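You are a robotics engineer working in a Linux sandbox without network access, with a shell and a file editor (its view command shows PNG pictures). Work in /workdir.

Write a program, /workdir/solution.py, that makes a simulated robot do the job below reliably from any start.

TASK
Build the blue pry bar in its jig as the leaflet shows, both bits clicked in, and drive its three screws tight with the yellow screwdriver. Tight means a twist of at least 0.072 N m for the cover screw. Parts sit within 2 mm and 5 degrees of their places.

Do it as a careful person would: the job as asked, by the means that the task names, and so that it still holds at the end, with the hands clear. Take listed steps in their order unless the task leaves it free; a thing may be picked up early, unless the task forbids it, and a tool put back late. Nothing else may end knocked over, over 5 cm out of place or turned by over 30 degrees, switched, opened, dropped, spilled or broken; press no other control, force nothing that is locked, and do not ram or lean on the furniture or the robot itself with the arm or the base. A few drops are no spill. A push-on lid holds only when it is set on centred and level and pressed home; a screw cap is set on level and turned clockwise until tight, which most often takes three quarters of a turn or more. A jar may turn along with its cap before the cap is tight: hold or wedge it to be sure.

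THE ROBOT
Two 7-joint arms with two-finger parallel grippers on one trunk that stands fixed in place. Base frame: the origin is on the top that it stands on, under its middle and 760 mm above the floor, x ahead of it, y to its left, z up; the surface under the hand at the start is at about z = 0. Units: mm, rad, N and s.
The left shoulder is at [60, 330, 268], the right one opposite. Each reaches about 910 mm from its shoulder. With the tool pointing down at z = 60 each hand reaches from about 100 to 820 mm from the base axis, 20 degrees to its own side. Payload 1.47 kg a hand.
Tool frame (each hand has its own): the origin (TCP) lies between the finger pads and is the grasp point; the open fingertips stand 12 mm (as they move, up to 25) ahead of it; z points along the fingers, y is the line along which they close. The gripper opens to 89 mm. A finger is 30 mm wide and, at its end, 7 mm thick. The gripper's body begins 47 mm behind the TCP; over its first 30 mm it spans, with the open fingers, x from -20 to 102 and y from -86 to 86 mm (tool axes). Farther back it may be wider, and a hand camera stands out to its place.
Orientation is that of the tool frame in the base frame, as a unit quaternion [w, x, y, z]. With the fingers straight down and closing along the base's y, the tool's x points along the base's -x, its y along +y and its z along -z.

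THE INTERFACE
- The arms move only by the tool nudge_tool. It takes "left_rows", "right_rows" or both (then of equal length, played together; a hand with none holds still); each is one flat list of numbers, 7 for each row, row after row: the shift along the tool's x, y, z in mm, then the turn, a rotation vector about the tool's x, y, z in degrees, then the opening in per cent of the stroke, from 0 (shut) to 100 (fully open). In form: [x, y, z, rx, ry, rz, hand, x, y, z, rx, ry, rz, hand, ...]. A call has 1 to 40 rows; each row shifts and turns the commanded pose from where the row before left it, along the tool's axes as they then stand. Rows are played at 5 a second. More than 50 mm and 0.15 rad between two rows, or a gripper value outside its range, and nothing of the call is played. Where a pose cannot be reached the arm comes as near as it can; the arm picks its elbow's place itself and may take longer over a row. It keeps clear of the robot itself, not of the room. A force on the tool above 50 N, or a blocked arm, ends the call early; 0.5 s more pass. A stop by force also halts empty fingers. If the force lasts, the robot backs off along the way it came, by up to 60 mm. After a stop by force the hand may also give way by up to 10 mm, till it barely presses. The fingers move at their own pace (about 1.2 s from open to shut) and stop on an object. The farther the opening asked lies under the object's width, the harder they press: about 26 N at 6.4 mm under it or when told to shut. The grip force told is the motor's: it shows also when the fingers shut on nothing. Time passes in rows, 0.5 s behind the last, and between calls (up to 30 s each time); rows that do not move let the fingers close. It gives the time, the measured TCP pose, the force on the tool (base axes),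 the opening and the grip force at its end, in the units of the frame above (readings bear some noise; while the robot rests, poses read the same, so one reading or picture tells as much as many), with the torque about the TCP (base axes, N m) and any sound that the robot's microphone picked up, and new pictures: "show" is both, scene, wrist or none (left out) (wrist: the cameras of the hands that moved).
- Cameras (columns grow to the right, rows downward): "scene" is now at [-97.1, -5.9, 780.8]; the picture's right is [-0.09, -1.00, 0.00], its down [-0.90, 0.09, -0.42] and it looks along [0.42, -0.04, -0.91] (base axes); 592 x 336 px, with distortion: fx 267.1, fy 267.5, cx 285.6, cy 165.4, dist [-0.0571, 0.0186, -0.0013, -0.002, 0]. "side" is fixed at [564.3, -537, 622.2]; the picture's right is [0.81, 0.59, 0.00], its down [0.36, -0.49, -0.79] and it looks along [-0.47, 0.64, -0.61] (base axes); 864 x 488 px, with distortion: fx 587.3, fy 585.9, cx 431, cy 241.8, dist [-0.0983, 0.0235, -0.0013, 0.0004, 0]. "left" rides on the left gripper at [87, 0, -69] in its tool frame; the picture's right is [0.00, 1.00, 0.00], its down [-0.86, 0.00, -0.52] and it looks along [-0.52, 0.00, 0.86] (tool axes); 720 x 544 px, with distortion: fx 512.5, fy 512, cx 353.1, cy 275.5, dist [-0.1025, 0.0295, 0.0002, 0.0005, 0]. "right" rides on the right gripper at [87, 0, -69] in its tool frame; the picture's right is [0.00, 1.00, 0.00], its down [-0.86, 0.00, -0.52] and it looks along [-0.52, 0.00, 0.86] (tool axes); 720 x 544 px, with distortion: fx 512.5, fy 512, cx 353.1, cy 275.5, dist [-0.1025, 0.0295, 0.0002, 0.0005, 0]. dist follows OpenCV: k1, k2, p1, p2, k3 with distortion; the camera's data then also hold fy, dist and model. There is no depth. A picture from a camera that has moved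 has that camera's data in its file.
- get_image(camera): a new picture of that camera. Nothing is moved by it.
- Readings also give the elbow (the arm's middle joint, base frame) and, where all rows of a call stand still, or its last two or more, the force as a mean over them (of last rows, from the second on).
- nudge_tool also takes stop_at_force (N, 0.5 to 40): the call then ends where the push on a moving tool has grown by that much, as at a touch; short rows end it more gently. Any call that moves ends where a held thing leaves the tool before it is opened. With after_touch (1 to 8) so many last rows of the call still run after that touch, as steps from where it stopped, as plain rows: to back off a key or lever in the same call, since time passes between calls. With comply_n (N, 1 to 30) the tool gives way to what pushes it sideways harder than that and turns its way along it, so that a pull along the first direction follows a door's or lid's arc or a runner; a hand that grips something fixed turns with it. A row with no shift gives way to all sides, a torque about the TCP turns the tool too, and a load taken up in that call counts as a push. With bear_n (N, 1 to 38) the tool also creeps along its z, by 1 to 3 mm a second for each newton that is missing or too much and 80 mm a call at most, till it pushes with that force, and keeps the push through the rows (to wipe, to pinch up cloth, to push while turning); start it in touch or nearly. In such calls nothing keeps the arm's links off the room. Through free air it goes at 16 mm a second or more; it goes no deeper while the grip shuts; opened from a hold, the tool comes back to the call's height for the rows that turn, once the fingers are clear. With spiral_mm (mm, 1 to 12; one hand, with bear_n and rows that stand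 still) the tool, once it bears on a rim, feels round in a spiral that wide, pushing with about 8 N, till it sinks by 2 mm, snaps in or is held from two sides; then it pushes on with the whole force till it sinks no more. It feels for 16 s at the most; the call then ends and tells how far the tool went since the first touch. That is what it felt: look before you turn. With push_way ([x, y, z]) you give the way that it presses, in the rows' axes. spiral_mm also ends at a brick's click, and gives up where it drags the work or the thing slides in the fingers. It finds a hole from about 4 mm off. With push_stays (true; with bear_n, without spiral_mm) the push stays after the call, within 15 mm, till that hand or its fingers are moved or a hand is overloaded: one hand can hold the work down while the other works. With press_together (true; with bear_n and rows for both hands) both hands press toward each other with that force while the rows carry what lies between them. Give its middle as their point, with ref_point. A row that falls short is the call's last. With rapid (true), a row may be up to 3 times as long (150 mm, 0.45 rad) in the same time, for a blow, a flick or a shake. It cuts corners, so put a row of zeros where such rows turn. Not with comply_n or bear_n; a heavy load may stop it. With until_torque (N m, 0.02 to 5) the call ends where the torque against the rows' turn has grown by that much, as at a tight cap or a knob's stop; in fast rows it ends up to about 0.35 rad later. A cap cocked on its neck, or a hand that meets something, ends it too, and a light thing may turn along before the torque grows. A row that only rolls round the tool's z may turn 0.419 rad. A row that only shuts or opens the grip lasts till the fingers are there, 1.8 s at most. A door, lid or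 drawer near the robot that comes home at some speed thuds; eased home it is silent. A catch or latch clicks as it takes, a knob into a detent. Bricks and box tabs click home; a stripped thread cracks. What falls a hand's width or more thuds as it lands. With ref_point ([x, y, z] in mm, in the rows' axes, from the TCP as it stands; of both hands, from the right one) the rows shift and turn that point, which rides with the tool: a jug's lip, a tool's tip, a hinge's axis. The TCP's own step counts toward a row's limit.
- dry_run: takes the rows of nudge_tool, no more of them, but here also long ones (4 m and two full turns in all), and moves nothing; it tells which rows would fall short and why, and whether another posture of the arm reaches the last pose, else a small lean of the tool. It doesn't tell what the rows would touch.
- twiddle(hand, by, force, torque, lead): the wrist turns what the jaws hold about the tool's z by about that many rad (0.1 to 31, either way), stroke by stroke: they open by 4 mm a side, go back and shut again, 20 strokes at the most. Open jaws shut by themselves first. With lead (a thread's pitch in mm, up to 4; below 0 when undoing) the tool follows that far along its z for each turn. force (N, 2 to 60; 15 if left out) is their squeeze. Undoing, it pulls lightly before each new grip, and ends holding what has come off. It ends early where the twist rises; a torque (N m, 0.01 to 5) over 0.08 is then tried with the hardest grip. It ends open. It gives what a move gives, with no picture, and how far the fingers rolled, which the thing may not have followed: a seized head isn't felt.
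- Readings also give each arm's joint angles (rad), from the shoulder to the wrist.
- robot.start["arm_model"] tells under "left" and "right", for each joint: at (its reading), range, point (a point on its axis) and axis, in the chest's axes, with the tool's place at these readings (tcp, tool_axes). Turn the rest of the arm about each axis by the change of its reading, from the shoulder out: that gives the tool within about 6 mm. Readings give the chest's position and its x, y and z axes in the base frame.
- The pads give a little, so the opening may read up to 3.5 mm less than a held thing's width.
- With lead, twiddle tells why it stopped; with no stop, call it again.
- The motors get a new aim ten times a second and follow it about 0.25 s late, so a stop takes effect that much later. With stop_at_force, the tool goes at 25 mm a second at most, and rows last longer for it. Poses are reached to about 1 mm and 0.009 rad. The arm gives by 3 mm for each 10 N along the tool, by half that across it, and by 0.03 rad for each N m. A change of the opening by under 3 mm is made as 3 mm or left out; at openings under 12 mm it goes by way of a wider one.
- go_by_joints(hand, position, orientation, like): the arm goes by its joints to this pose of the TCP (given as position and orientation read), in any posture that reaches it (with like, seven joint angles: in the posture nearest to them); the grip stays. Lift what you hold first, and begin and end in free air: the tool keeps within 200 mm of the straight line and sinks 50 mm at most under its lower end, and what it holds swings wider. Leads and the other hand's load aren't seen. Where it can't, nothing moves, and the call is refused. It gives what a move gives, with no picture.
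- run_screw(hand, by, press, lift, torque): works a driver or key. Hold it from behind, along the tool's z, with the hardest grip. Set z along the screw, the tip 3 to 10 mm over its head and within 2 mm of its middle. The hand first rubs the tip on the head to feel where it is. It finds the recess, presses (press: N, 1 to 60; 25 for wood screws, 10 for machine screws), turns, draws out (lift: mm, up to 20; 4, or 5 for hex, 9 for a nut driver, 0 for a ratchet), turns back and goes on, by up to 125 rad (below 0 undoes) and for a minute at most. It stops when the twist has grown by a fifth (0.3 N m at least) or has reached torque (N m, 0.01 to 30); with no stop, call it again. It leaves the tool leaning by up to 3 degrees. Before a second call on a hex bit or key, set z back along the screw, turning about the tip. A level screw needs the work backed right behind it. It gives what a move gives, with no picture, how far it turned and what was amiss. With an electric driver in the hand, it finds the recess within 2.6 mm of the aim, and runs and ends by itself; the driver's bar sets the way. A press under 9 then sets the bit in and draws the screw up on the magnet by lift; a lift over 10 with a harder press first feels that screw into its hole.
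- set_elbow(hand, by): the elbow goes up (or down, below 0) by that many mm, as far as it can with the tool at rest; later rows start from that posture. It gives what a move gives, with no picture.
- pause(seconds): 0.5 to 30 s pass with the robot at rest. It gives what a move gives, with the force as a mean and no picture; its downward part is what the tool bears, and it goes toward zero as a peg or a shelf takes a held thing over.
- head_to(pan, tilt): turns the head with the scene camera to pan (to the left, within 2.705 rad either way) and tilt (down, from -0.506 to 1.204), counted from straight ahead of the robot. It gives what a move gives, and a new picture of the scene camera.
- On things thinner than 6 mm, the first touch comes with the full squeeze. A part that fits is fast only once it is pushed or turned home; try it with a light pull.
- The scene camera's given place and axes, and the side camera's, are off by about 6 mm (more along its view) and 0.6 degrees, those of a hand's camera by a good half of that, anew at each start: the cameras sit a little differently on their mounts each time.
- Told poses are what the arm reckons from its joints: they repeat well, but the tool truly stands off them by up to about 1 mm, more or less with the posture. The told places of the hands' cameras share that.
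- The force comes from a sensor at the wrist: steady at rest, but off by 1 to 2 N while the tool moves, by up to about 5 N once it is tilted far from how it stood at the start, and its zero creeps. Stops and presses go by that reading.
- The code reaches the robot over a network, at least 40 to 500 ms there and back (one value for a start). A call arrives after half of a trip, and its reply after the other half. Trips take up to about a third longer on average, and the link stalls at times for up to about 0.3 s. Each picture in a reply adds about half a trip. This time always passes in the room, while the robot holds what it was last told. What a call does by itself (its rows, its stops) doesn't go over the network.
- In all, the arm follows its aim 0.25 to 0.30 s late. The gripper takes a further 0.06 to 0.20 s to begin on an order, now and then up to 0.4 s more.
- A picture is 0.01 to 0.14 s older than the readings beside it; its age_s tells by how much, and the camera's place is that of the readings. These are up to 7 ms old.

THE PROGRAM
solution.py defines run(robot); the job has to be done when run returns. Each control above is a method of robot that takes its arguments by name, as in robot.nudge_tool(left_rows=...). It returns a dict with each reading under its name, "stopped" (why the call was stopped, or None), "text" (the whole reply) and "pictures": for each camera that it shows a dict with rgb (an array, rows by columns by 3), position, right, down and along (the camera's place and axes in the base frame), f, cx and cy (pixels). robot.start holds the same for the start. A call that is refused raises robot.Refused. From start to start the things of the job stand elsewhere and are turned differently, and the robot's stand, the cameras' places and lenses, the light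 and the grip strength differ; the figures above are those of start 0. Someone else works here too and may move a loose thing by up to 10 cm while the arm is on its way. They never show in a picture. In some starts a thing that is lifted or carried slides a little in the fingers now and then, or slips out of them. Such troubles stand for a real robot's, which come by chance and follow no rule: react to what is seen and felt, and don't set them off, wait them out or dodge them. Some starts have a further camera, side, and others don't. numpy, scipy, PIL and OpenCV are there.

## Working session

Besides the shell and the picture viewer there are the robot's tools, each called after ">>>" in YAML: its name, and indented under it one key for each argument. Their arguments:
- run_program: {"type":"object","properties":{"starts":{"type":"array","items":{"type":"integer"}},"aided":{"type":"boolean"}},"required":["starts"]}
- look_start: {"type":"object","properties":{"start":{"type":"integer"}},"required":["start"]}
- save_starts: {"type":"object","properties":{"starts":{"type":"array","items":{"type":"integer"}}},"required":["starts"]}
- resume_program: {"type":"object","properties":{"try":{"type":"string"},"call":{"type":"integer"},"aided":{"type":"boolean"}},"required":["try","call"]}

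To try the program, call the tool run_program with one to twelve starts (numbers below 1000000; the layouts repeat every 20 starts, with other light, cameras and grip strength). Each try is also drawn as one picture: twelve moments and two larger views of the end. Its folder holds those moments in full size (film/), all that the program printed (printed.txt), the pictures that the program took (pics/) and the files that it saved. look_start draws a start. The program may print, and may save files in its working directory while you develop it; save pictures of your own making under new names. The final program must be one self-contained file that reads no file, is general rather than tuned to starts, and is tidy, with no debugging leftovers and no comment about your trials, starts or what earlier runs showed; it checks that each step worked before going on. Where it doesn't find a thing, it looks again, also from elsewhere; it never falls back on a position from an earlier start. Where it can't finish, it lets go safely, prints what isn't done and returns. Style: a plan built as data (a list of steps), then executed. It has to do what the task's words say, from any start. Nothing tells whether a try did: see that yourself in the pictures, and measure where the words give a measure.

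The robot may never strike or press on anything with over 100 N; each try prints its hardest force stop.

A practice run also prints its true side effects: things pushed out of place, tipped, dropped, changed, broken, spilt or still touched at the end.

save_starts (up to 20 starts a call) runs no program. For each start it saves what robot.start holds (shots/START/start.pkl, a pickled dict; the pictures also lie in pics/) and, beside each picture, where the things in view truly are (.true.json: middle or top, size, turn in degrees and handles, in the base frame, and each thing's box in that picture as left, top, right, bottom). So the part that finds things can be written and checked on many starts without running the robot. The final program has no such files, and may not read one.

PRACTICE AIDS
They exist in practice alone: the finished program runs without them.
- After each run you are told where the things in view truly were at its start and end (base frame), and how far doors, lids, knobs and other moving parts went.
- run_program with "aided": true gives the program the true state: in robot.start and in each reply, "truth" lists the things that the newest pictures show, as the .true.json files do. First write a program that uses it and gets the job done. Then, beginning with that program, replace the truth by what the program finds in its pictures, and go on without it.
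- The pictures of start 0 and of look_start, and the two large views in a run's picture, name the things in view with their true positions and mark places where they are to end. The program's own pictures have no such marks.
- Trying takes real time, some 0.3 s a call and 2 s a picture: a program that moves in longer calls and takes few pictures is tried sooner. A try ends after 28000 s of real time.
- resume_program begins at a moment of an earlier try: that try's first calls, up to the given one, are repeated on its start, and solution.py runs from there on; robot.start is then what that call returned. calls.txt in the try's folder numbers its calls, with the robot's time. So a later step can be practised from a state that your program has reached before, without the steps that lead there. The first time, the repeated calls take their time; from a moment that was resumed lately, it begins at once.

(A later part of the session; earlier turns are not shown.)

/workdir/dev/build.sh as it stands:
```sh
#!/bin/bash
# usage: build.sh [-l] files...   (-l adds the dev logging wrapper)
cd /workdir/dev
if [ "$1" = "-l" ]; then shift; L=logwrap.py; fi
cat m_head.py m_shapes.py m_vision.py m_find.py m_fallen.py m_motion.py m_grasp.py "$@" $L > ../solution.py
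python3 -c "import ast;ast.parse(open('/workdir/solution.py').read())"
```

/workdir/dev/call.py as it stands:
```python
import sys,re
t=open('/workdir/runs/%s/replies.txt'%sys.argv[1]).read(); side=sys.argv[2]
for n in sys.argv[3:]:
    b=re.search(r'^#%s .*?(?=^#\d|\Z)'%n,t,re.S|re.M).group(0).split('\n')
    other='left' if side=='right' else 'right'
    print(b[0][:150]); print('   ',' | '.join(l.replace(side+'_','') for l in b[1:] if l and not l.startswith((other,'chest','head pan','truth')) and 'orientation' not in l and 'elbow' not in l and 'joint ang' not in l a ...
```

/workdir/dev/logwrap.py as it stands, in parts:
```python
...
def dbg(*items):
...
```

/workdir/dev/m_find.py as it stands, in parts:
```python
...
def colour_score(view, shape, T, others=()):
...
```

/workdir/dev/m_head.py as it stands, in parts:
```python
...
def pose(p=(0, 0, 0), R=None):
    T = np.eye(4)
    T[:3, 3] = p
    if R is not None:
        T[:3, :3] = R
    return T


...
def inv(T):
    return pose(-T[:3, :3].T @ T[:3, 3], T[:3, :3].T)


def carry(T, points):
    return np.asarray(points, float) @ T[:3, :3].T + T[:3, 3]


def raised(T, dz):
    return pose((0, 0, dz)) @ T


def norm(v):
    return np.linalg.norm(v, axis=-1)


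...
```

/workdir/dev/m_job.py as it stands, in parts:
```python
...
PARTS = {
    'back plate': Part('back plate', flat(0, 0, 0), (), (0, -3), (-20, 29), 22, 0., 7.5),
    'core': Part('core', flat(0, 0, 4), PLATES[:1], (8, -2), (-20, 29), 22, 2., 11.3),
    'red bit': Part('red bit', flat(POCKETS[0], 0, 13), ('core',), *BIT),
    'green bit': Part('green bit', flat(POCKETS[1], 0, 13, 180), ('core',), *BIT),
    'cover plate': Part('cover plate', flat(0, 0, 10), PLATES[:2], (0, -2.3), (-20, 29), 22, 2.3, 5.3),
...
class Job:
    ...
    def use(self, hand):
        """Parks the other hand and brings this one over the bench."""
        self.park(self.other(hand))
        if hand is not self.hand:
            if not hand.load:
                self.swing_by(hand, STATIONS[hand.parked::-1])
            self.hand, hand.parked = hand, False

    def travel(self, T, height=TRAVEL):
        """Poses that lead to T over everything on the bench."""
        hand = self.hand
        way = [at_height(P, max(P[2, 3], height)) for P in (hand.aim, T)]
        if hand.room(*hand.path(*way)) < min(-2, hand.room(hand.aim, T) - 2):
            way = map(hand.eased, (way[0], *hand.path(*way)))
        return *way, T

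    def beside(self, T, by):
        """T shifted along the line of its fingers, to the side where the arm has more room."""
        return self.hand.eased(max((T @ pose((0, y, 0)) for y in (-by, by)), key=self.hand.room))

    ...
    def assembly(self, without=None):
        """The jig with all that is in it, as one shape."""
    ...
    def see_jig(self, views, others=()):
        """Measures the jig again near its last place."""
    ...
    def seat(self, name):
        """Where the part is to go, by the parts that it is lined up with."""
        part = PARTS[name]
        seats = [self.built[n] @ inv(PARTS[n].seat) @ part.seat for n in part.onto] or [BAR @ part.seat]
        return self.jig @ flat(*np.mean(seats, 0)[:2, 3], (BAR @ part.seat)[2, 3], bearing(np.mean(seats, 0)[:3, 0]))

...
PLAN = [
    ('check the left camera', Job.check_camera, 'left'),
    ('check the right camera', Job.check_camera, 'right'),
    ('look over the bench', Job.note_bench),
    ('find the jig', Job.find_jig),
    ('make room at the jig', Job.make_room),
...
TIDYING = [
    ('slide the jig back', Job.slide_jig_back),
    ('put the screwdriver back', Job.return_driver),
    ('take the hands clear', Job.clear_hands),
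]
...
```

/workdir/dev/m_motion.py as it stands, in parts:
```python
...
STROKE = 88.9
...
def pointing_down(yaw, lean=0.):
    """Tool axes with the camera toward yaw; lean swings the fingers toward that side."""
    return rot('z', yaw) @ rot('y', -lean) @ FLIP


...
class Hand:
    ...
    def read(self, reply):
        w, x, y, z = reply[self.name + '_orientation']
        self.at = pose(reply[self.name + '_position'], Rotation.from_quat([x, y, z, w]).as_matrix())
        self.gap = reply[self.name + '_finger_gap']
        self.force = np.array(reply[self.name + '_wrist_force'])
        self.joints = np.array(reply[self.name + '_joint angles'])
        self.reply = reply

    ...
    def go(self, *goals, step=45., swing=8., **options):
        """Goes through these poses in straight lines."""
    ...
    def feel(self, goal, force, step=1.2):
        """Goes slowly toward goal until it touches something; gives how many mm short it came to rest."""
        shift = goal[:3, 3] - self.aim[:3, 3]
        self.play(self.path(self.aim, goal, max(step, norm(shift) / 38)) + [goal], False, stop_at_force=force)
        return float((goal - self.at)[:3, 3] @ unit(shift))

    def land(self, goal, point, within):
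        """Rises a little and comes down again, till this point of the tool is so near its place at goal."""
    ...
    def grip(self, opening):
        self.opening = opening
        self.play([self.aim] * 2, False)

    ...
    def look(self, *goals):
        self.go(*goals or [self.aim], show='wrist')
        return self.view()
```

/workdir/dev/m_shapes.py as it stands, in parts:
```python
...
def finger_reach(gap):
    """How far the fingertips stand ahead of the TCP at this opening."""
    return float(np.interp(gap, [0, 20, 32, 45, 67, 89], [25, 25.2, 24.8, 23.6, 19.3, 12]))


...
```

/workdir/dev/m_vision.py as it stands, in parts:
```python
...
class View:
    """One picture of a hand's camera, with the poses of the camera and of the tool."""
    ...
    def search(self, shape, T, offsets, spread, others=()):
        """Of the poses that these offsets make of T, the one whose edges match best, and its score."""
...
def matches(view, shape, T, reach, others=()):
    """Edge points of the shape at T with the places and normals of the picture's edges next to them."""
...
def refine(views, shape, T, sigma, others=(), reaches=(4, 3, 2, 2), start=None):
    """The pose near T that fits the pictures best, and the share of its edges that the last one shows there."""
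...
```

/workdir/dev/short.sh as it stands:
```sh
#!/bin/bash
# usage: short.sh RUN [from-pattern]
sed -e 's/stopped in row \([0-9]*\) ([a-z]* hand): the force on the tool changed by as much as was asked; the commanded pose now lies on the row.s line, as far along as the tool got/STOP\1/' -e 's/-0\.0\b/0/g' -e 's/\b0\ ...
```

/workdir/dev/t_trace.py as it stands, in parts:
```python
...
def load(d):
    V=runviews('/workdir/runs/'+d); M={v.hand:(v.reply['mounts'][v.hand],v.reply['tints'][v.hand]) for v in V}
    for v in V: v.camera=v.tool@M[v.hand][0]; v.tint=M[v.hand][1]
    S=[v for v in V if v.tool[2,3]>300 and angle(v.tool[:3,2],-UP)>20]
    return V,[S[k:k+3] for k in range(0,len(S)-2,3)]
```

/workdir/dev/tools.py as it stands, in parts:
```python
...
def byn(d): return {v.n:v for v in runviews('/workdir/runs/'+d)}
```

View /tmp/a.png

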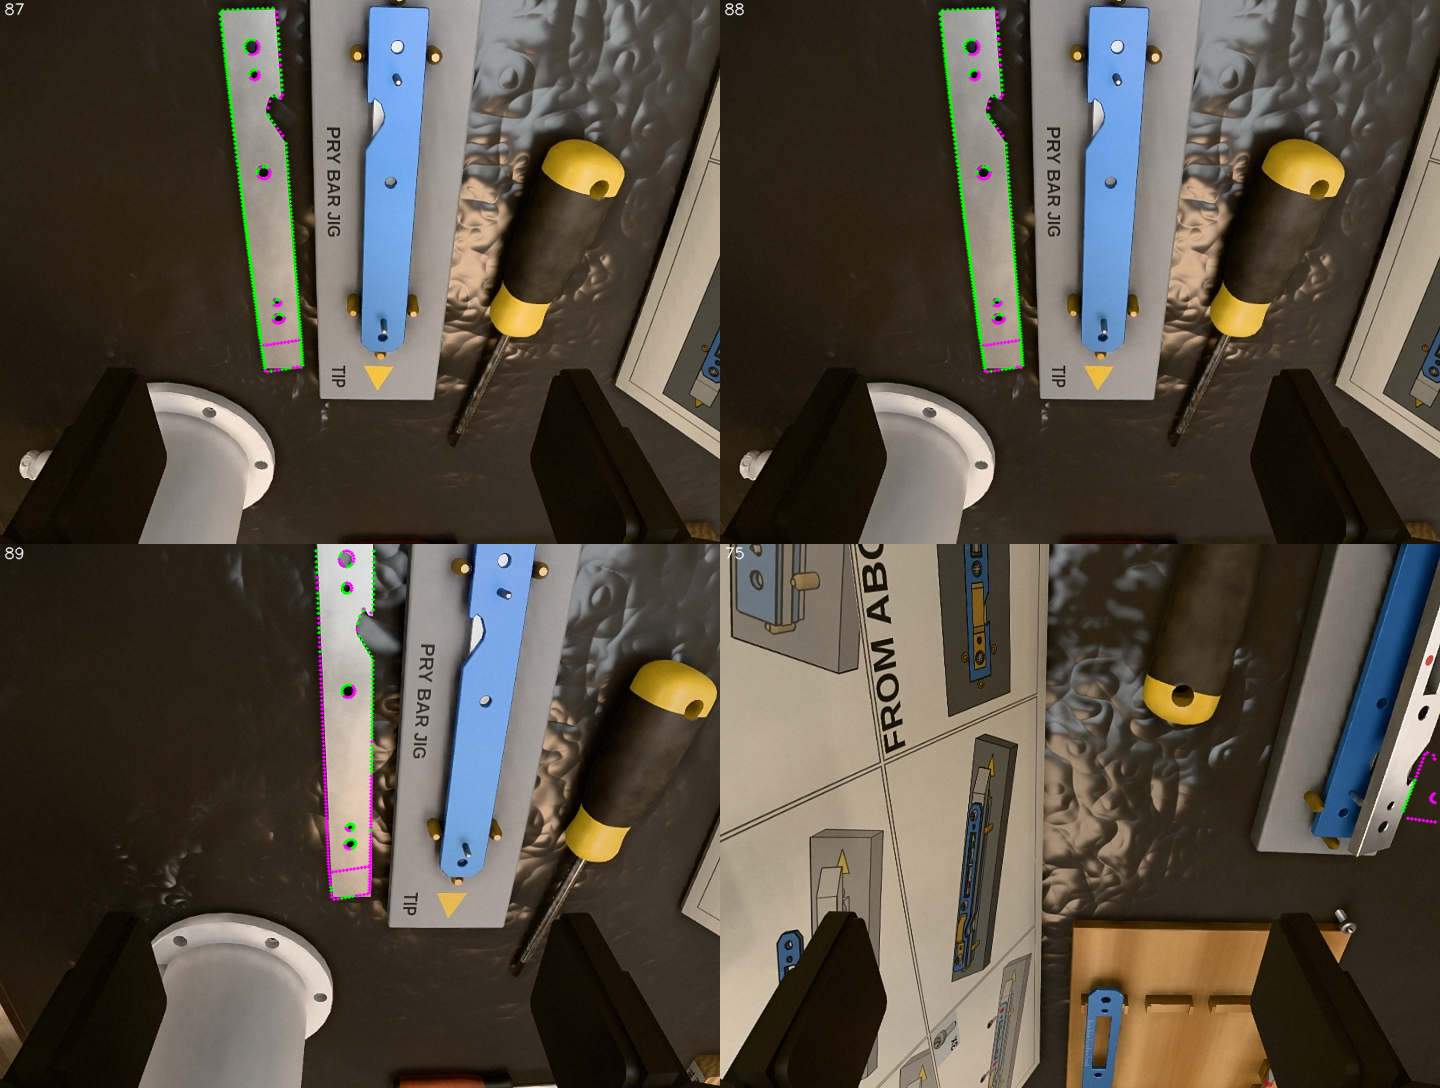

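```bash
cd /workdir && for n in 105 ; do python3 dev/call.py 033_start135 right $n | cut -c1-200; done; for n in 125 139 170 223; do python3 dev/call.py 033_start135 left $n | cut -c1-200; python3 dev/call.py 033_start135 right $n | tail -1| cut -c1-120; done; dev/short.sh 033_start135 '^#134' 170 | grep -v ' jig ' | cut -c1-150 | tail -32; cat > /tmp/t5.py <<'E'
exec(open('/workdir/dev/tools.py').read())
V=byn('033_start135')
for n,v in V.items():
    if n>86: print(n,[(t['centre'],t['yaw'],t.get('tilt')) for t in v.reply['truth'] if 'core' in t['name'] or 'jig' in t['name']]) if v.tool[2,3]<200 and n%3==0 else 0
E
OMP_NUM_THREADS=1 timeout 100 python3 /tmp/t5.py
```

```text
#105 nudge_tool {'right_rows': '15 rows, last [0.0, 0.0, 0.0, -0.0, 0.0, 0.0, 32.4]', 'stop_at_force': 4}
    time_s: 393.1 | position: [130.4, -128.5, 33.3] | wrist_force: [-0.5, -0.1, 0.0] | wrist_torque: [0.0, -0.06, -0.02] | finger_gap: 28.5 | grip_force: 0.0 | right joints allow a turn about the tool
#125 nudge_tool {'left_rows': '15 rows, last [0.0, 0.0, 0.0, 0.0, 0.0, -0.0, 32.4]', 'stop_at_force': 4}
    time_s: 486.7 | position: [130.8, -123.1, 33.4] | wrist_force: [0.0, 0.0, 0.3] | wrist_torque: [0.05, -0.01, 0.0] | finger_gap: 28.8 | grip_force: 0.1 | left joints allow a turn about the tool's z
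    time_s: 486.7 | position: [-216.0, -685.1, 389.9] | wrist_force: [-0.1, 0.0, -0.1] | wrist_torque: [0.0, -0.04, -0.0
#139 nudge_tool {'left_rows': '15 rows, last [0.0, 0.0, 0.0, 0.0, 0.0, 0.0, 32.4]', 'stop_at_force': 4}
    time_s: 552.3 | position: [131.6, -153.7, 33.1] | wrist_force: [0.0, -0.5, 0.0] | wrist_torque: [0.03, 0.01, -0.02] | finger_gap: 28.5 | grip_force: 0.1 | left joints allow a turn about the tool's
    time_s: 552.3 | position: [-216.0, -685.1, 389.9] | wrist_force: [-0.3, -0.3, 0.0] | wrist_torque: [0.03, -0.05, -0.
#170 nudge_tool {'right_rows': '15 rows, last [0.0, 0.0, 0.0, 0.0, -0.0, 0.0, 31.5]', 'stop_at_force': 4}
    time_s: 684.9 | position: [-215.9, 684.5, 390.0] | wrist_force: [0.1, -0.4, -0.6] | wrist_torque: [0.07, 0.02, -0.01] | finger_gap: 89.0 | grip_force: 0.0 | stops so far: 1, the hardest at 50 N | 
    time_s: 684.9 | position: [130.1, -141.6, 33.4] | wrist_force: [-0.4, -1.5, 2.5] | wrist_torque: [0.0, -0.11, -0.03]
#223 nudge_tool {'right_rows': '15 rows, last [0.0, 0.0, 0.0, 0.0, 0.0, 0.0, 32.4]', 'stop_at_force': 4}
    time_s: 894.2 | position: [-216.3, 684.5, 390.1] | wrist_force: [-0.3, -0.6, -0.5] | wrist_torque: [0.09, -0.03, -0.01] | finger_gap: 89.0 | grip_force: 0.1 | stops so far: 2, the hardest at 50 N 
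    time_s: 894.2 | position: [129.5, -96.5, 33.2] | wrist_force: [-2.1, -4.5, 14.3] | wrist_torque: [-0.23, -0.45, -0.1
#148   grip 59 right 23.66 [132.3 -131.8 28.5|180.0 15.0 91.4] 22.80 6 3.79 False
#157   close 0.53 [130.9 -143.5 6.6|172.2 -0.8 -88.3] 0.48 [131.1 -148.6 6.8|-172.8 0.6 91.7] 0.41 [130.5 -131.7 6.4|173.0 -0.7 -88.3]
#157   grip 4 left -87.29 [131.2 -166.4 24.9|180.0 0 91.7] 22.61 6 0.42 False
#157   sweep 764 14.43 [130.4 -54.2 25.8|180.0 0 0] [0, -15.0, 0]
#161   swept [-0.4, -15.4, 0] -1.10 [-0.3, 0.2, 0.2]
#165   close 0.44 [133.3 -155.4 11.7|154.8 2.8 -90.7] 0.29 [150.1 -224.5 22.5|-108.5 -5.9 -87.7] 0.26 [154.5 -138.7 35.5|-109.2 11.3 -93.8]
#165   grip 57 right 24.66 [132.2 -142.5 28.4|180.0 15.0 89.3] 22.46 6 3.76 False
#168   close 0.45 [130.4 -156.5 7.5|179.9 0.2 -89.5] 0.37 [130.0 -161.6 7.4|174.6 -0.5 90.6] 0.36 [165.7 -80.4 21.0|-179.0 -0.5 -89.9]
#168   grip 260 right 26.66 [130.2 -142.4 28.6|180.0 15.0 90.5] 22.01 6 2.81 False
#170 TROUBLE a finger met something at the core
#179   placed 0.35 0.10 [-0.1 -0.6 4.0|0 -0.4 0.1] [0.1 -0.7 4.0|0 -0.4 -0.1]
#179 core rummaged 0.43 [134.2 -156.6 13.5|161.5 3.5 -90.5] 0.42 [211.6 -133.3 32.3|-175.7 -1.2 90.1] 0.37 [216.6 -109.1 33.7|-94.6 3.5 -90.1] 0.36 [2
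#179   grip 15 left -59.66 [132.6 -228.9 28.8|-180.0 15.0 89.5] 22.77 6 2.50 False
#188   close 0.36 [158.3 -142.2 27.3|-110.2 0.4 -90.1] 0.34 [129.5 -155.7 6.3|158.9 1.3 -89.9] 0.33 [146.1 -129.6 11.4|-109.5 0.8 -90.2]
#188   grip 0 None -inf
#188   sweep 978 10.80 [181.7 -238.6 51.9|180.0 0 15.0] [-3.9, 14.5, 0]
#192   swept [-3.6, 14.8, 0] -1.08 [-0.1, -0.6, -0.7]
#196   close 0.33 [209.8 -156.7 23.7|-174.4 -1.9 89.9] 0.31 [215.0 -157.5 25.7|-95.8 2.9 -90.2] 0.31 [214.8 -146.6 23.5|-96.0 1.3 -90.0]
#196   grip 0 None -inf
#196   sweep 454 5.95 [219.8 -37.5 42.2|180.0 0 15.0] [7.8, -29.0, 0]
#200   swept [7.8, -29.8, 0] -1.23 [0, -0.4, -0.2]
#204   close 0.31 [165.6 -135.9 31.3|-128.9 -1.5 -88.9] 0.25 [151.1 -138.8 22.4|124.3 0.1 90.1] 0.25 [171.4 -153.1 48.6|129.0 22.6 107.8]
#204   grip 10 left -170.91 [169.7 -233.6 48.9|180.0 15.0 -88.9] 18.47 12 2.11 False
#204   sweep 1078 10.47 [195.4 -160.1 52.4|180.0 0 30.0] [-13.0, -7.5, 0]
#208   swept [-13.4, -9.0, 0] -1.17 [0, -0.4, -0.4]
#212   close 0.35 [129.8 -163.8 10.1|165.3 1.4 91.2] 0.35 [129.3 -162.0 8.9|166.9 1.4 91.2] 0.24 [158.0 -154.2 23.5|116.7 -3.5 88.3]
#212   grip 111 right 23.63 [130.1 -140.0 29.5|180.0 -20.0 -88.8] 22.80 6 2.79 False
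#221   close 0.54 [131.3 -156.2 8.1|168.0 -0.4 -89.4] 0.41 [130.7 -161.1 6.4|-176.7 0.2 90.6] 0.40 [131.5 -172.6 8.3|-167.9 0.4 90.6]
#221   grip 101 right 21.60 [130.0 -97.3 24.7|-180.0 0 -89.4] 22.77 6 2.73 False
#223 TROUBLE a finger met something at the core
#223 == step 7 recover cpu 350
#230 == step 8 clear_hands cpu 351
87 [([188.0, -155.0, 15.0], -90.0, 0), ([132.0, -157.0, 3.0], -88.0, 180)]
99 [([188.0, -155.0, 15.0], -90.0, 0), ([132.0, -157.0, 3.0], -88.0, 180)]
102 [([188.0, -155.0, 15.0], -90.0, 0), ([132.0, -157.0, 3.0], -88.0, 180)]
114 [([188.0, -155.0, 15.0], -90.0, 0), ([132.0, -157.0, 3.0], -88.0, 180)]
123 [([188.0, -155.0, 15.0], -90.0, 0), ([132.0, -157.0, 3.0], -88.0, 180)]
135 [([188.0, -155.0, 15.0], -90.0, 0), ([132.0, -157.0, 3.0], -88.0, 180)]
147 [([188.0, -155.0, 15.0], -90.0, 0), ([132.0, -157.0, 3.0], -88.0, 180)]
156 [([188.0, -155.0, 15.0], -90.0, 0), ([132.0, -157.0, 3.0], -88.0, 180)]
165 [([188.0, -155.0, 15.0], -90.0, 0), ([131.0, -170.0, 3.0], -89.0, 180)]
168 [([188.0, -155.0, 15.0], -90.0, 0), ([131.0, -170.0, 3.0], -89.0, 180)]
186 [([188.0, -155.0, 15.0], -90.0, 0), ([131.0, -170.0, 3.0], -89.0, 180)]
195 [([188.0, -155.0, 15.0], -90.0, 0), ([131.0, -170.0, 3.0], -89.0, 180)]
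204 [([188.0, -155.0, 15.0], -90.0, 0), ([131.0, -170.0, 3.0], -89.0, 180)]
210 [([188.0, -155.0, 15.0], -90.0, 0), ([131.0, -170.0, 3.0], -89.0, 180)]
219 [([188.0, -155.0, 15.0], -90.0, 0), ([131.0, -170.0, 3.0], -89.0, 180)]
```

```bash
cd /workdir && cat dev/resume.sh && cat > dev/x_probe.py <<'E'


def probe(self):
    hand = self.right
    self.use(hand)
    hand.opening = STROKE
    over = self.jig @ pose((0, 0, 100), pointing_down(180))
    self.see_jig([hand.look(*self.travel(self.beside(over, 40))), hand.look(over)])
    side = -1
    for gap, yaw, half, ds in ((0, 180, 0, (6, 7, 8, 9, 10, 11, 12, 13, 14, 16, 18)), (29, 180, 14.5, (8, 10, 12, 14, 16, 20, 24)), (0, 90, 0, (14, 15, 16, 17, 19))):
        hand.grip(gap)
        for d in ds:
            G = self.jig @ pose((0, side * (33 + half + d), finger_reach(gap)), pointing_down(yaw))
            hand.go(*self.travel(raised(G, 19), 45 if d != ds[0] else 80))
            hand.land(raised(G, 19), np.zeros(3), .3)
            before = inv(self.jig) @ hand.at
            hand.feel(raised(G, -2), 3)
            dbg('probe', gap, yaw, 'd', abs(before[1, 3]) - 33 - hand.gap / 2, 'after', abs((inv(self.jig) @ hand.at)[1, 3]) - 33 - hand.gap / 2, 'tip', hand.at[2, 3] - finger_reach(hand.gap), hand.force)
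            hand.go(raised(hand.aim, 22))
    hand.opening = STROKE
    self.see_jig([hand.look(*self.travel(over))])


PLAN[4:] = [('probe', probe)]
TIDYING[:] = []
E
dev/build.sh -l m_job.py x_probe.py
```

```text
#!/bin/bash
# usage: resume.sh RUNDIR STEP [skip steps, comma separated] [extra file] -> builds solution.py that resumes there; prints the call number
/workdir/dev/build.sh -l m_job.py $4
python3 - "$1" "$2" "$3" <<'P'
import sys,pickle,base64
f='/workdir/runs/%s/state%02d.pkl'%(sys.argv[1],int(sys.argv[2])); b=open(f,'rb').read()
s=open('/workdir/solution.py').read().replace('RESUME = None','RESUME = %r'%base64.b64encode(b).decode()).replace('SKIP = ()','SKIP = [%s]'%sys.argv[3])
open('/workdir/solution.py','w').write(s); print('call',pickle.loads(b)['call'])
P
```

>>> run_program:
  starts: [113]

```text
start 113: the program ran to its end; ended at 307 s after 177 calls; force stops 1, the hardest at 50 N; side effects: none; picture: runs/036_start113/film.png
truly, at the start (base frame, mm): pry bar jig middle [235.0, -150.0, 15.0], turned -90.0 degrees; pry bar back plate middle [238.0, 118.0, 24.0], turned -85.0 degrees; pry bar core middle [280.0, 116.0, 19.0], turned -85.0 degrees; pry bar cover plate middle [321.0, 126.0, 17.0], turned -85.0 degrees; pocket clip middle [190.0, 183.0, 19.0], turned -85.0 degrees; red banded bit middle [195.0, 129.0, 19.0], turned -85.0 degrees; green banded bit middle [197.0, 98.0, 19.0], turned -85.0 degrees; cover screw middle [200.0, 65.0, 18.0], turned -85.0 degrees; cover screw middle [203.0, 37.0, 18.0], turned -85.0 degrees; cover screw middle [206.0, 9.0, 18.0], turned -85.0 degrees; pry bar leaflet middle [475.0, -50.0, 133.0], turned -90.0 degrees; cross screwdriver middle [327.0, -213.0, 15.0], turned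 -91.0 degrees; threadlocker cap middle [585.0, -380.0, 67.0], turned -80.0 degrees; steel parts dish middle [360.0, 355.0, 21.0], turned -90.0 degrees; threadlocker stick middle [585.0, -380.0, 34.0], turned -80.0 degrees; bunch of keys middle [630.0, -10.0, 3.0], turned -60.0 degrees
truly, at the end (base frame, mm): pry bar jig middle [235.0, -150.0, 15.0], turned -90.0 degrees; pry bar back plate middle [238.0, 118.0, 24.0], turned -85.0 degrees; pry bar core middle [280.0, 116.0, 19.0], turned -85.0 degrees; pry bar cover plate middle [321.0, 126.0, 17.0], turned -85.0 degrees; pocket clip middle [190.0, 183.0, 19.0], turned -85.0 degrees; red banded bit middle [195.0, 129.0, 19.0], turned -85.0 degrees; green banded bit middle [197.0, 98.0, 19.0], turned -85.0 degrees; cover screw middle [200.0, 65.0, 18.0], turned -85.0 degrees; cover screw middle [203.0, 37.0, 18.0], turned -85.0 degrees; cover screw middle [206.0, 9.0, 18.0], turned -85.0 degrees; cross screwdriver middle [327.0, -213.0, 15.0], turned -91.0 degrees; pry bar leaflet middle [475.0, -50.0, 133.0], turned -90.0 degrees; parts board middle [259.0, 114.0, 11.0], turned -85.0 degrees; cross screwdriver middle [304.0, -435.0, 11.0], turned 3.0 degrees; flat screwdriver middle [309.0, -485.0, 11.0], turned -2.0 degrees; magnetic bit handle middle [294.0, -535.0, 11.0], turned 1.0 degrees
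truly, parts that move: kitchen scale tare button slides from 0 (shut) to 2 (open) mm: -0 at the start, -0 to -0 on the way, -0 at the end; calliper slide slides from 0 (shut) to 100 (open) mm: -0 at the start, -0 to -0 on the way, -0 at the end
The pry bar is built.
```

```bash
cd /workdir; grep -v '== step' runs/036_start113/dbg.txt | cut -c1-130 | tail -36
```

```text
#9 calibrated left 0.88 [1.1 -1.5 8.4|0.0 0.1 0.2]
#9 leaflet 386.00
#18 calibrated right 0.89 [1.9 1.0 -6.6|0.0 0.1 0.1]
#18 leaflet 378.00
#18 jig 1.49 [233.4 -149.9 -0.1|-0.7 -0.2 -90.0] 0.78 [233.0 -143.4 1.0|0.9 -0.1 90.1]
#20   jig 0.91 [234.5 -149.9 -0.1|-0.1 0.1 -90.0]
#31 probe 0 180 d 5.77 after 6.16 tip 13.70 [-0.5, -0.2, 0.9]
#34 probe 0 180 d 6.77 after 6.85 tip 7.40 [-0.2, -0.3, -0.1]
#37 probe 0 180 d 7.87 after 7.85 tip 7.40 [0.1, -0.1, -0.1]
#46 probe 0 180 d 9.17 after 8.85 tip 7.70 [0.5, -0.7, 1.7]
#57 probe 0 180 d 9.97 after 10.05 tip 7.60 [0.1, -0.1, 0.4]
#61 probe 0 180 d 11.17 after 10.25 tip 7.60 [0.1, -0.1, 0.4]
#65 probe 0 180 d 12.17 after 11.45 tip 7.60 [-0.1, -0.1, 0.3]
#76 probe 0 180 d 13.27 after 12.65 tip 7.70 [-0.1, -0.3, 0.6]
#80 probe 0 180 d 13.97 after 13.64 tip -0.50 [-0.3, -0.1, 0.4]
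#83 probe 0 180 d 15.97 after 15.84 tip -0.50 [-0.1, -0.1, 0.5]
#87 probe 0 180 d 18.27 after 17.84 tip -0.20 [-0.1, 0.1, 0.2]
#97 probe 29 180 d 8.02 after 8.00 tip 8.19 [0.1, 0.2, 0.1]
#108 probe 29 180 d 10.32 after 10.60 tip 8.09 [-0.3, -0.4, 1.0]
#114 probe 29 180 d 11.92 after 11.70 tip 8.09 [-0.2, -0.3, 0.7]
#125 probe 29 180 d 14.02 after 14.29 tip -0.01 [0.1, 0.1, 0.8]
#131 probe 29 180 d 16.12 after 15.59 tip 0.29 [0.0, -0.2, 1.1]
#134 probe 29 180 d 20.42 after 19.69 tip -0.21 [-0.1, 0.0, 0.6]
#145 probe 29 180 d 23.72 after 23.69 tip -0.01 [0.0, 0.1, 0.6]
#150 probe 0 90 d 13.88 after 13.77 tip 15.40 [-0.5, -0.2, 1.0]
#158 probe 0 90 d 14.97 after 14.74 tip -0.70 [-0.1, 0.0, 0.8]
#161 probe 0 90 d 16.07 after 15.54 tip -0.50 [0.4, -0.3, 1.1]
#169 probe 0 90 d 16.97 after 16.24 tip -0.80 [0.2, -0.3, 0.9]
#175 probe 0 90 d 18.87 after 19.14 tip -0.70 [0.4, -0.2, 0.8]
#177   jig 0.94 [234.5 -149.8 -0.3|-0.0 0.1 -90.0]
```

```bash
cd /workdir && grep -n -B22 'passed its limit' runs/036_start113/replies.txt | grep -E '^[0-9]+.#|right_position|limit' | cut -c1-200 | head -6; cat > dev/t_seated.py <<'E'
exec(open('/workdir/dev/tools.py').read())
import re
def load1(d,n):
    r=pickle.load(open(d+'/v%03d.pkl'%n,'rb')); c=list(r['pictures'])[0]; p=r['pictures'][c]; p=dict(p,rgb=cv2.imdecode(p['rgb'],1))
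    w,x,y,z=r[c+'_orientation']; T=pose(r[c+'_position'],Rotation.from_quat([x,y,z,w]).as_matrix())
    v=View(p,T,r[c+'_finger_gap'],r['mounts'][c],r['tints'][c]); v.reply=r; v.n=n; v.hand=c; return v
def jobof(v):
    j=Job.__new__(Job); vars(j).update(copy.deepcopy(v.reply['state']['job'])); return j
if __name__=='__main__' and len(sys.argv)>1:
  for d in sorted(glob.glob('/workdir/runs/%s_*'%sys.argv[1])):
    name=None
    for l in open(d+'/dbg.txt'):
        m=re.search(r"== step \d+ \('(.*)',\)",l)
        if m: name=m.group(1)
        if ' placed ' in l and name in PARTS and PARTS[name].width<10:
            n=int(l.split()[0][1:]); views=[load1(d,n-1),load1(d,n)]; j=jobof(views[1]); part=PARTS[name]
            try: j.see_jig(views,[(part.shape,j.seat(name))])
            except Trouble: continue
            rest=[(j.assembly(),j.jig)]
            sigma=(1.5,1.5,2,.01,.01,.01) if part.kind=='screw' else (1.5,1.5,2,1,1,2)
            T,share=max((refine(views,part.shape,raised(j.seat(name),dz),sigma,rest) for dz in (0,2,4)),key=lambda t:t[1])
            aw=[matches(v,part.shape,T,2,rest)[3] for v in views]; off=inv(j.seat(name))@T
            tn={'red bit':'red banded bit','green bit':'green banded bit'}.get(name,'cover screw')
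            tr=[np.array(t['centre']) for t in views[1].reply.get('truth') or [] if t['name']==tn]
            c=carry(j.seat(name),(0,0,8*(part.kind=='screw'))); e=min((t-c for t in tr),key=norm,default=np.full(3,99))
            print(d[-3:],n,name[:5],*['%d/%d'%((abs(a)<1).sum(),len(a)) for a in aw],'col %.2f %.2f'%tuple(colour_score(v,part.shape,T) for v in views),off[:3,3].round(1),'OK' if norm(e)<2.5 else 'no',e.round(0) if 2.5<norm(e)<30 else '')
E
OMP_NUM_THREADS=1 timeout 500 python3 -u dev/t_seated.py 033 | tr -s ' ' | awk '{printf "%s%s", $0, (NR%2?" || ":"\n")}'
```

```text
995-right_position: [192.7, -149.7, 32.7]
1008:stopped in row 13 (right hand): the force on the tool passed its limit at 50 N (the readings are from after the stop); the commanded pose is now the measured one
132 93 red b 83/107 71/110 col 1.00 1.00 [0.4 0.2 1.5] OK  || 132 113 green 73/126 62/122 col 1.00 1.00 [-0.7 0.3 0.1] OK 
132 209 rear 22/80 22/80 col 0.10 0.81 [-0.5 0.2 0.1] no [-6. 12. 8.] || 132 229 rear 66/80 73/80 col 1.00 1.00 [0.2 0. 0.7] OK 
132 256 middl 15/85 21/80 col 0.10 0.10 [-0. 0.5 3.9] no  || 132 286 middl 13/88 24/80 col 0.10 0.10 [-0.2 0.2 3.7] no 
132 316 middl 12/88 22/81 col 0.10 0.10 [ 0.3 -0.2 3.8] no  || 132 348 middl 14/88 21/80 col 0.10 0.10 [ 0.1 -0. 4. ] no 
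132 378 middl 14/88 24/81 col 0.10 0.10 [0. 0.1 3.8] no  || 132 407 middl 14/86 20/80 col 0.10 0.10 [-0.1 0.3 3.6] no 
132 435 middl 59/80 73/80 col 1.00 1.00 [-0.3 0.2 -0.5] OK  || 132 459 front 49/80 65/80 col 0.72 1.00 [ 0.2 0.4 -0.3] OK 
133 109 red b 35/117 32/113 col 0.38 0.38 [-0.5 -0. -0.3] no  || 133 122 red b 31/117 37/113 col 0.38 0.38 [-0.4 -0. -0. ] no 
133 153 red b 31/107 34/110 col 0.54 0.53 [-0.3 -0. 2.1] no [ 0. -4. 0.] || 133 162 red b 24/117 45/113 col 0.90 1.00 [ 0.8 -0.2 3.9] no [-0. -3. 0.]
133 177 red b 51/107 53/110 col 1.00 1.00 [-0.1 0. 1.1] OK  || 133 202 green 98/126 90/127 col 1.00 1.00 [ 0.2 -0.1 0.6] OK 
133 258 rear 58/80 68/80 col 1.00 1.00 [-0.2 0.4 1.4] OK  || 133 275 middl 67/80 71/80 col 1.00 1.00 [-0.2 0.4 -0.2] OK 
133 292 front 6/80 15/80 col 0.10 0.10 [-0. 0.1 1.7] no  || 133 312 front 6/88 15/81 col 0.10 0.10 [-0.1 -0.1 3.8] no 
133 332 front 7/86 16/80 col 0.10 0.10 [-0.1 0. 3.6] no  || 133 352 front 6/88 17/82 col 0.10 0.10 [0.1 0.5 4.1] no 
133 373 front 8/88 20/80 col 0.10 0.10 [-0. 0.4 4.2] no  || 133 393 front 8/82 15/80 col 0.10 0.10 [-0.1 0.1 1.8] no 
133 413 front 10/82 16/80 col 0.10 0.10 [0.2 0.1 1.9] no  || 134 77 red b 54/117 66/113 col 1.00 1.00 [-1.3 0. 1.4] OK 
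134 100 green 9/126 31/127 col 0.37 0.38 [-0. 0.5 4. ] no  || 134 115 green 58/126 63/122 col 0.99 1.00 [-0.6 0.3 0.3] no [-0. -3. 0.]
134 202 rear 9/84 12/80 col 0.10 0.10 [-0.1 0.2 3.7] no  || 134 224 rear 8/84 12/80 col 0.10 0.10 [-0.1 0.1 4. ] no 
134 246 rear 9/80 14/80 col 0.10 0.10 [0.3 0.5 2.3] no  || 134 277 rear 12/82 17/80 col 0.17 0.23 [0.3 0. 3.6] no 
134 309 rear 21/80 14/80 col 0.10 0.20 [-0.1 -0.2 0.2] no  || 134 367 rear 21/80 15/80 col 0.68 0.55 [-0.2 0. 1.7] no 
134 397 rear 23/80 16/80 col 0.67 0.55 [-0.2 0.3 2. ] no  || 134 422 rear 39/80 68/80 col 0.94 1.00 [0. 0. 1.] OK 
134 441 middl 56/80 67/80 col 1.00 1.00 [-0.1 0.1 -0.8] OK  || 134 479 front 18/82 14/80 col 0.10 0.10 [ 0.1 -0.1 2.2] no 
134 502 front 14/80 15/80 col 0.10 0.10 [0.5 0.2 0.7] no  || 134 522 front 11/80 19/80 col 0.10 0.10 [0.5 0.1 0.5] no 
134 542 front 22/82 13/80 col 0.10 0.10 [-0. 0.2 2.1] no  || 134 562 front 18/80 16/80 col 0.10 0.10 [0.2 0. 1.7] no 
134 598 front 15/82 16/80 col 0.10 0.10 [ 0.1 -0.1 2.2] no  || 137 83 red b 37/117 35/113 col 0.61 0.56 [-0. 0.1 2.9] OK 
137 92 red b 30/117 34/113 col 0.60 0.55 [0.2 0.2 2.6] OK  || 137 107 red b 47/117 58/113 col 0.83 0.81 [0.4 0. 0.8] OK 
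137 147 green 93/126 96/122 col 1.00 1.00 [-0.6 0.2 0.2] OK  || 137 205 rear 37/80 71/80 col 0.77 1.00 [ 0.5 -0.1 1.5] OK 
137 222 middl 26/80 41/80 col 0.75 1.00 [-0.2 0.2 -0.2] no [1. 5. 9.] || 137 242 front 64/80 68/80 col 0.85 1.00 [ 0.4 0.3 -0.1] OK 
```

```bash
cd /workdir; ls; wc -l dev/m_*.py; cat dev/build.sh
```

```text
dev
pics
runs
shots
solution.py
start0
   184 dev/m_fallen.py
   209 dev/m_find.py
   104 dev/m_grasp.py
    78 dev/m_head.py
  1011 dev/m_job.py
   240 dev/m_job_draft.py
   589 dev/m_job_v1.py
   711 dev/m_job_v2.py
   816 dev/m_job_v3.py
   196 dev/m_motion.py
   263 dev/m_shapes.py
   200 dev/m_vision.py
  4601 total
#!/bin/bash
# usage: build.sh [-l] files...   (-l adds the dev logging wrapper)
cd /workdir/dev
if [ "$1" = "-l" ]; then shift; L=logwrap.py; fi
cat m_head.py m_shapes.py m_vision.py m_find.py m_fallen.py m_motion.py m_grasp.py "$@" $L > ../solution.py
python3 -c "import ast;ast.parse(open('/workdir/solution.py').read())"
```

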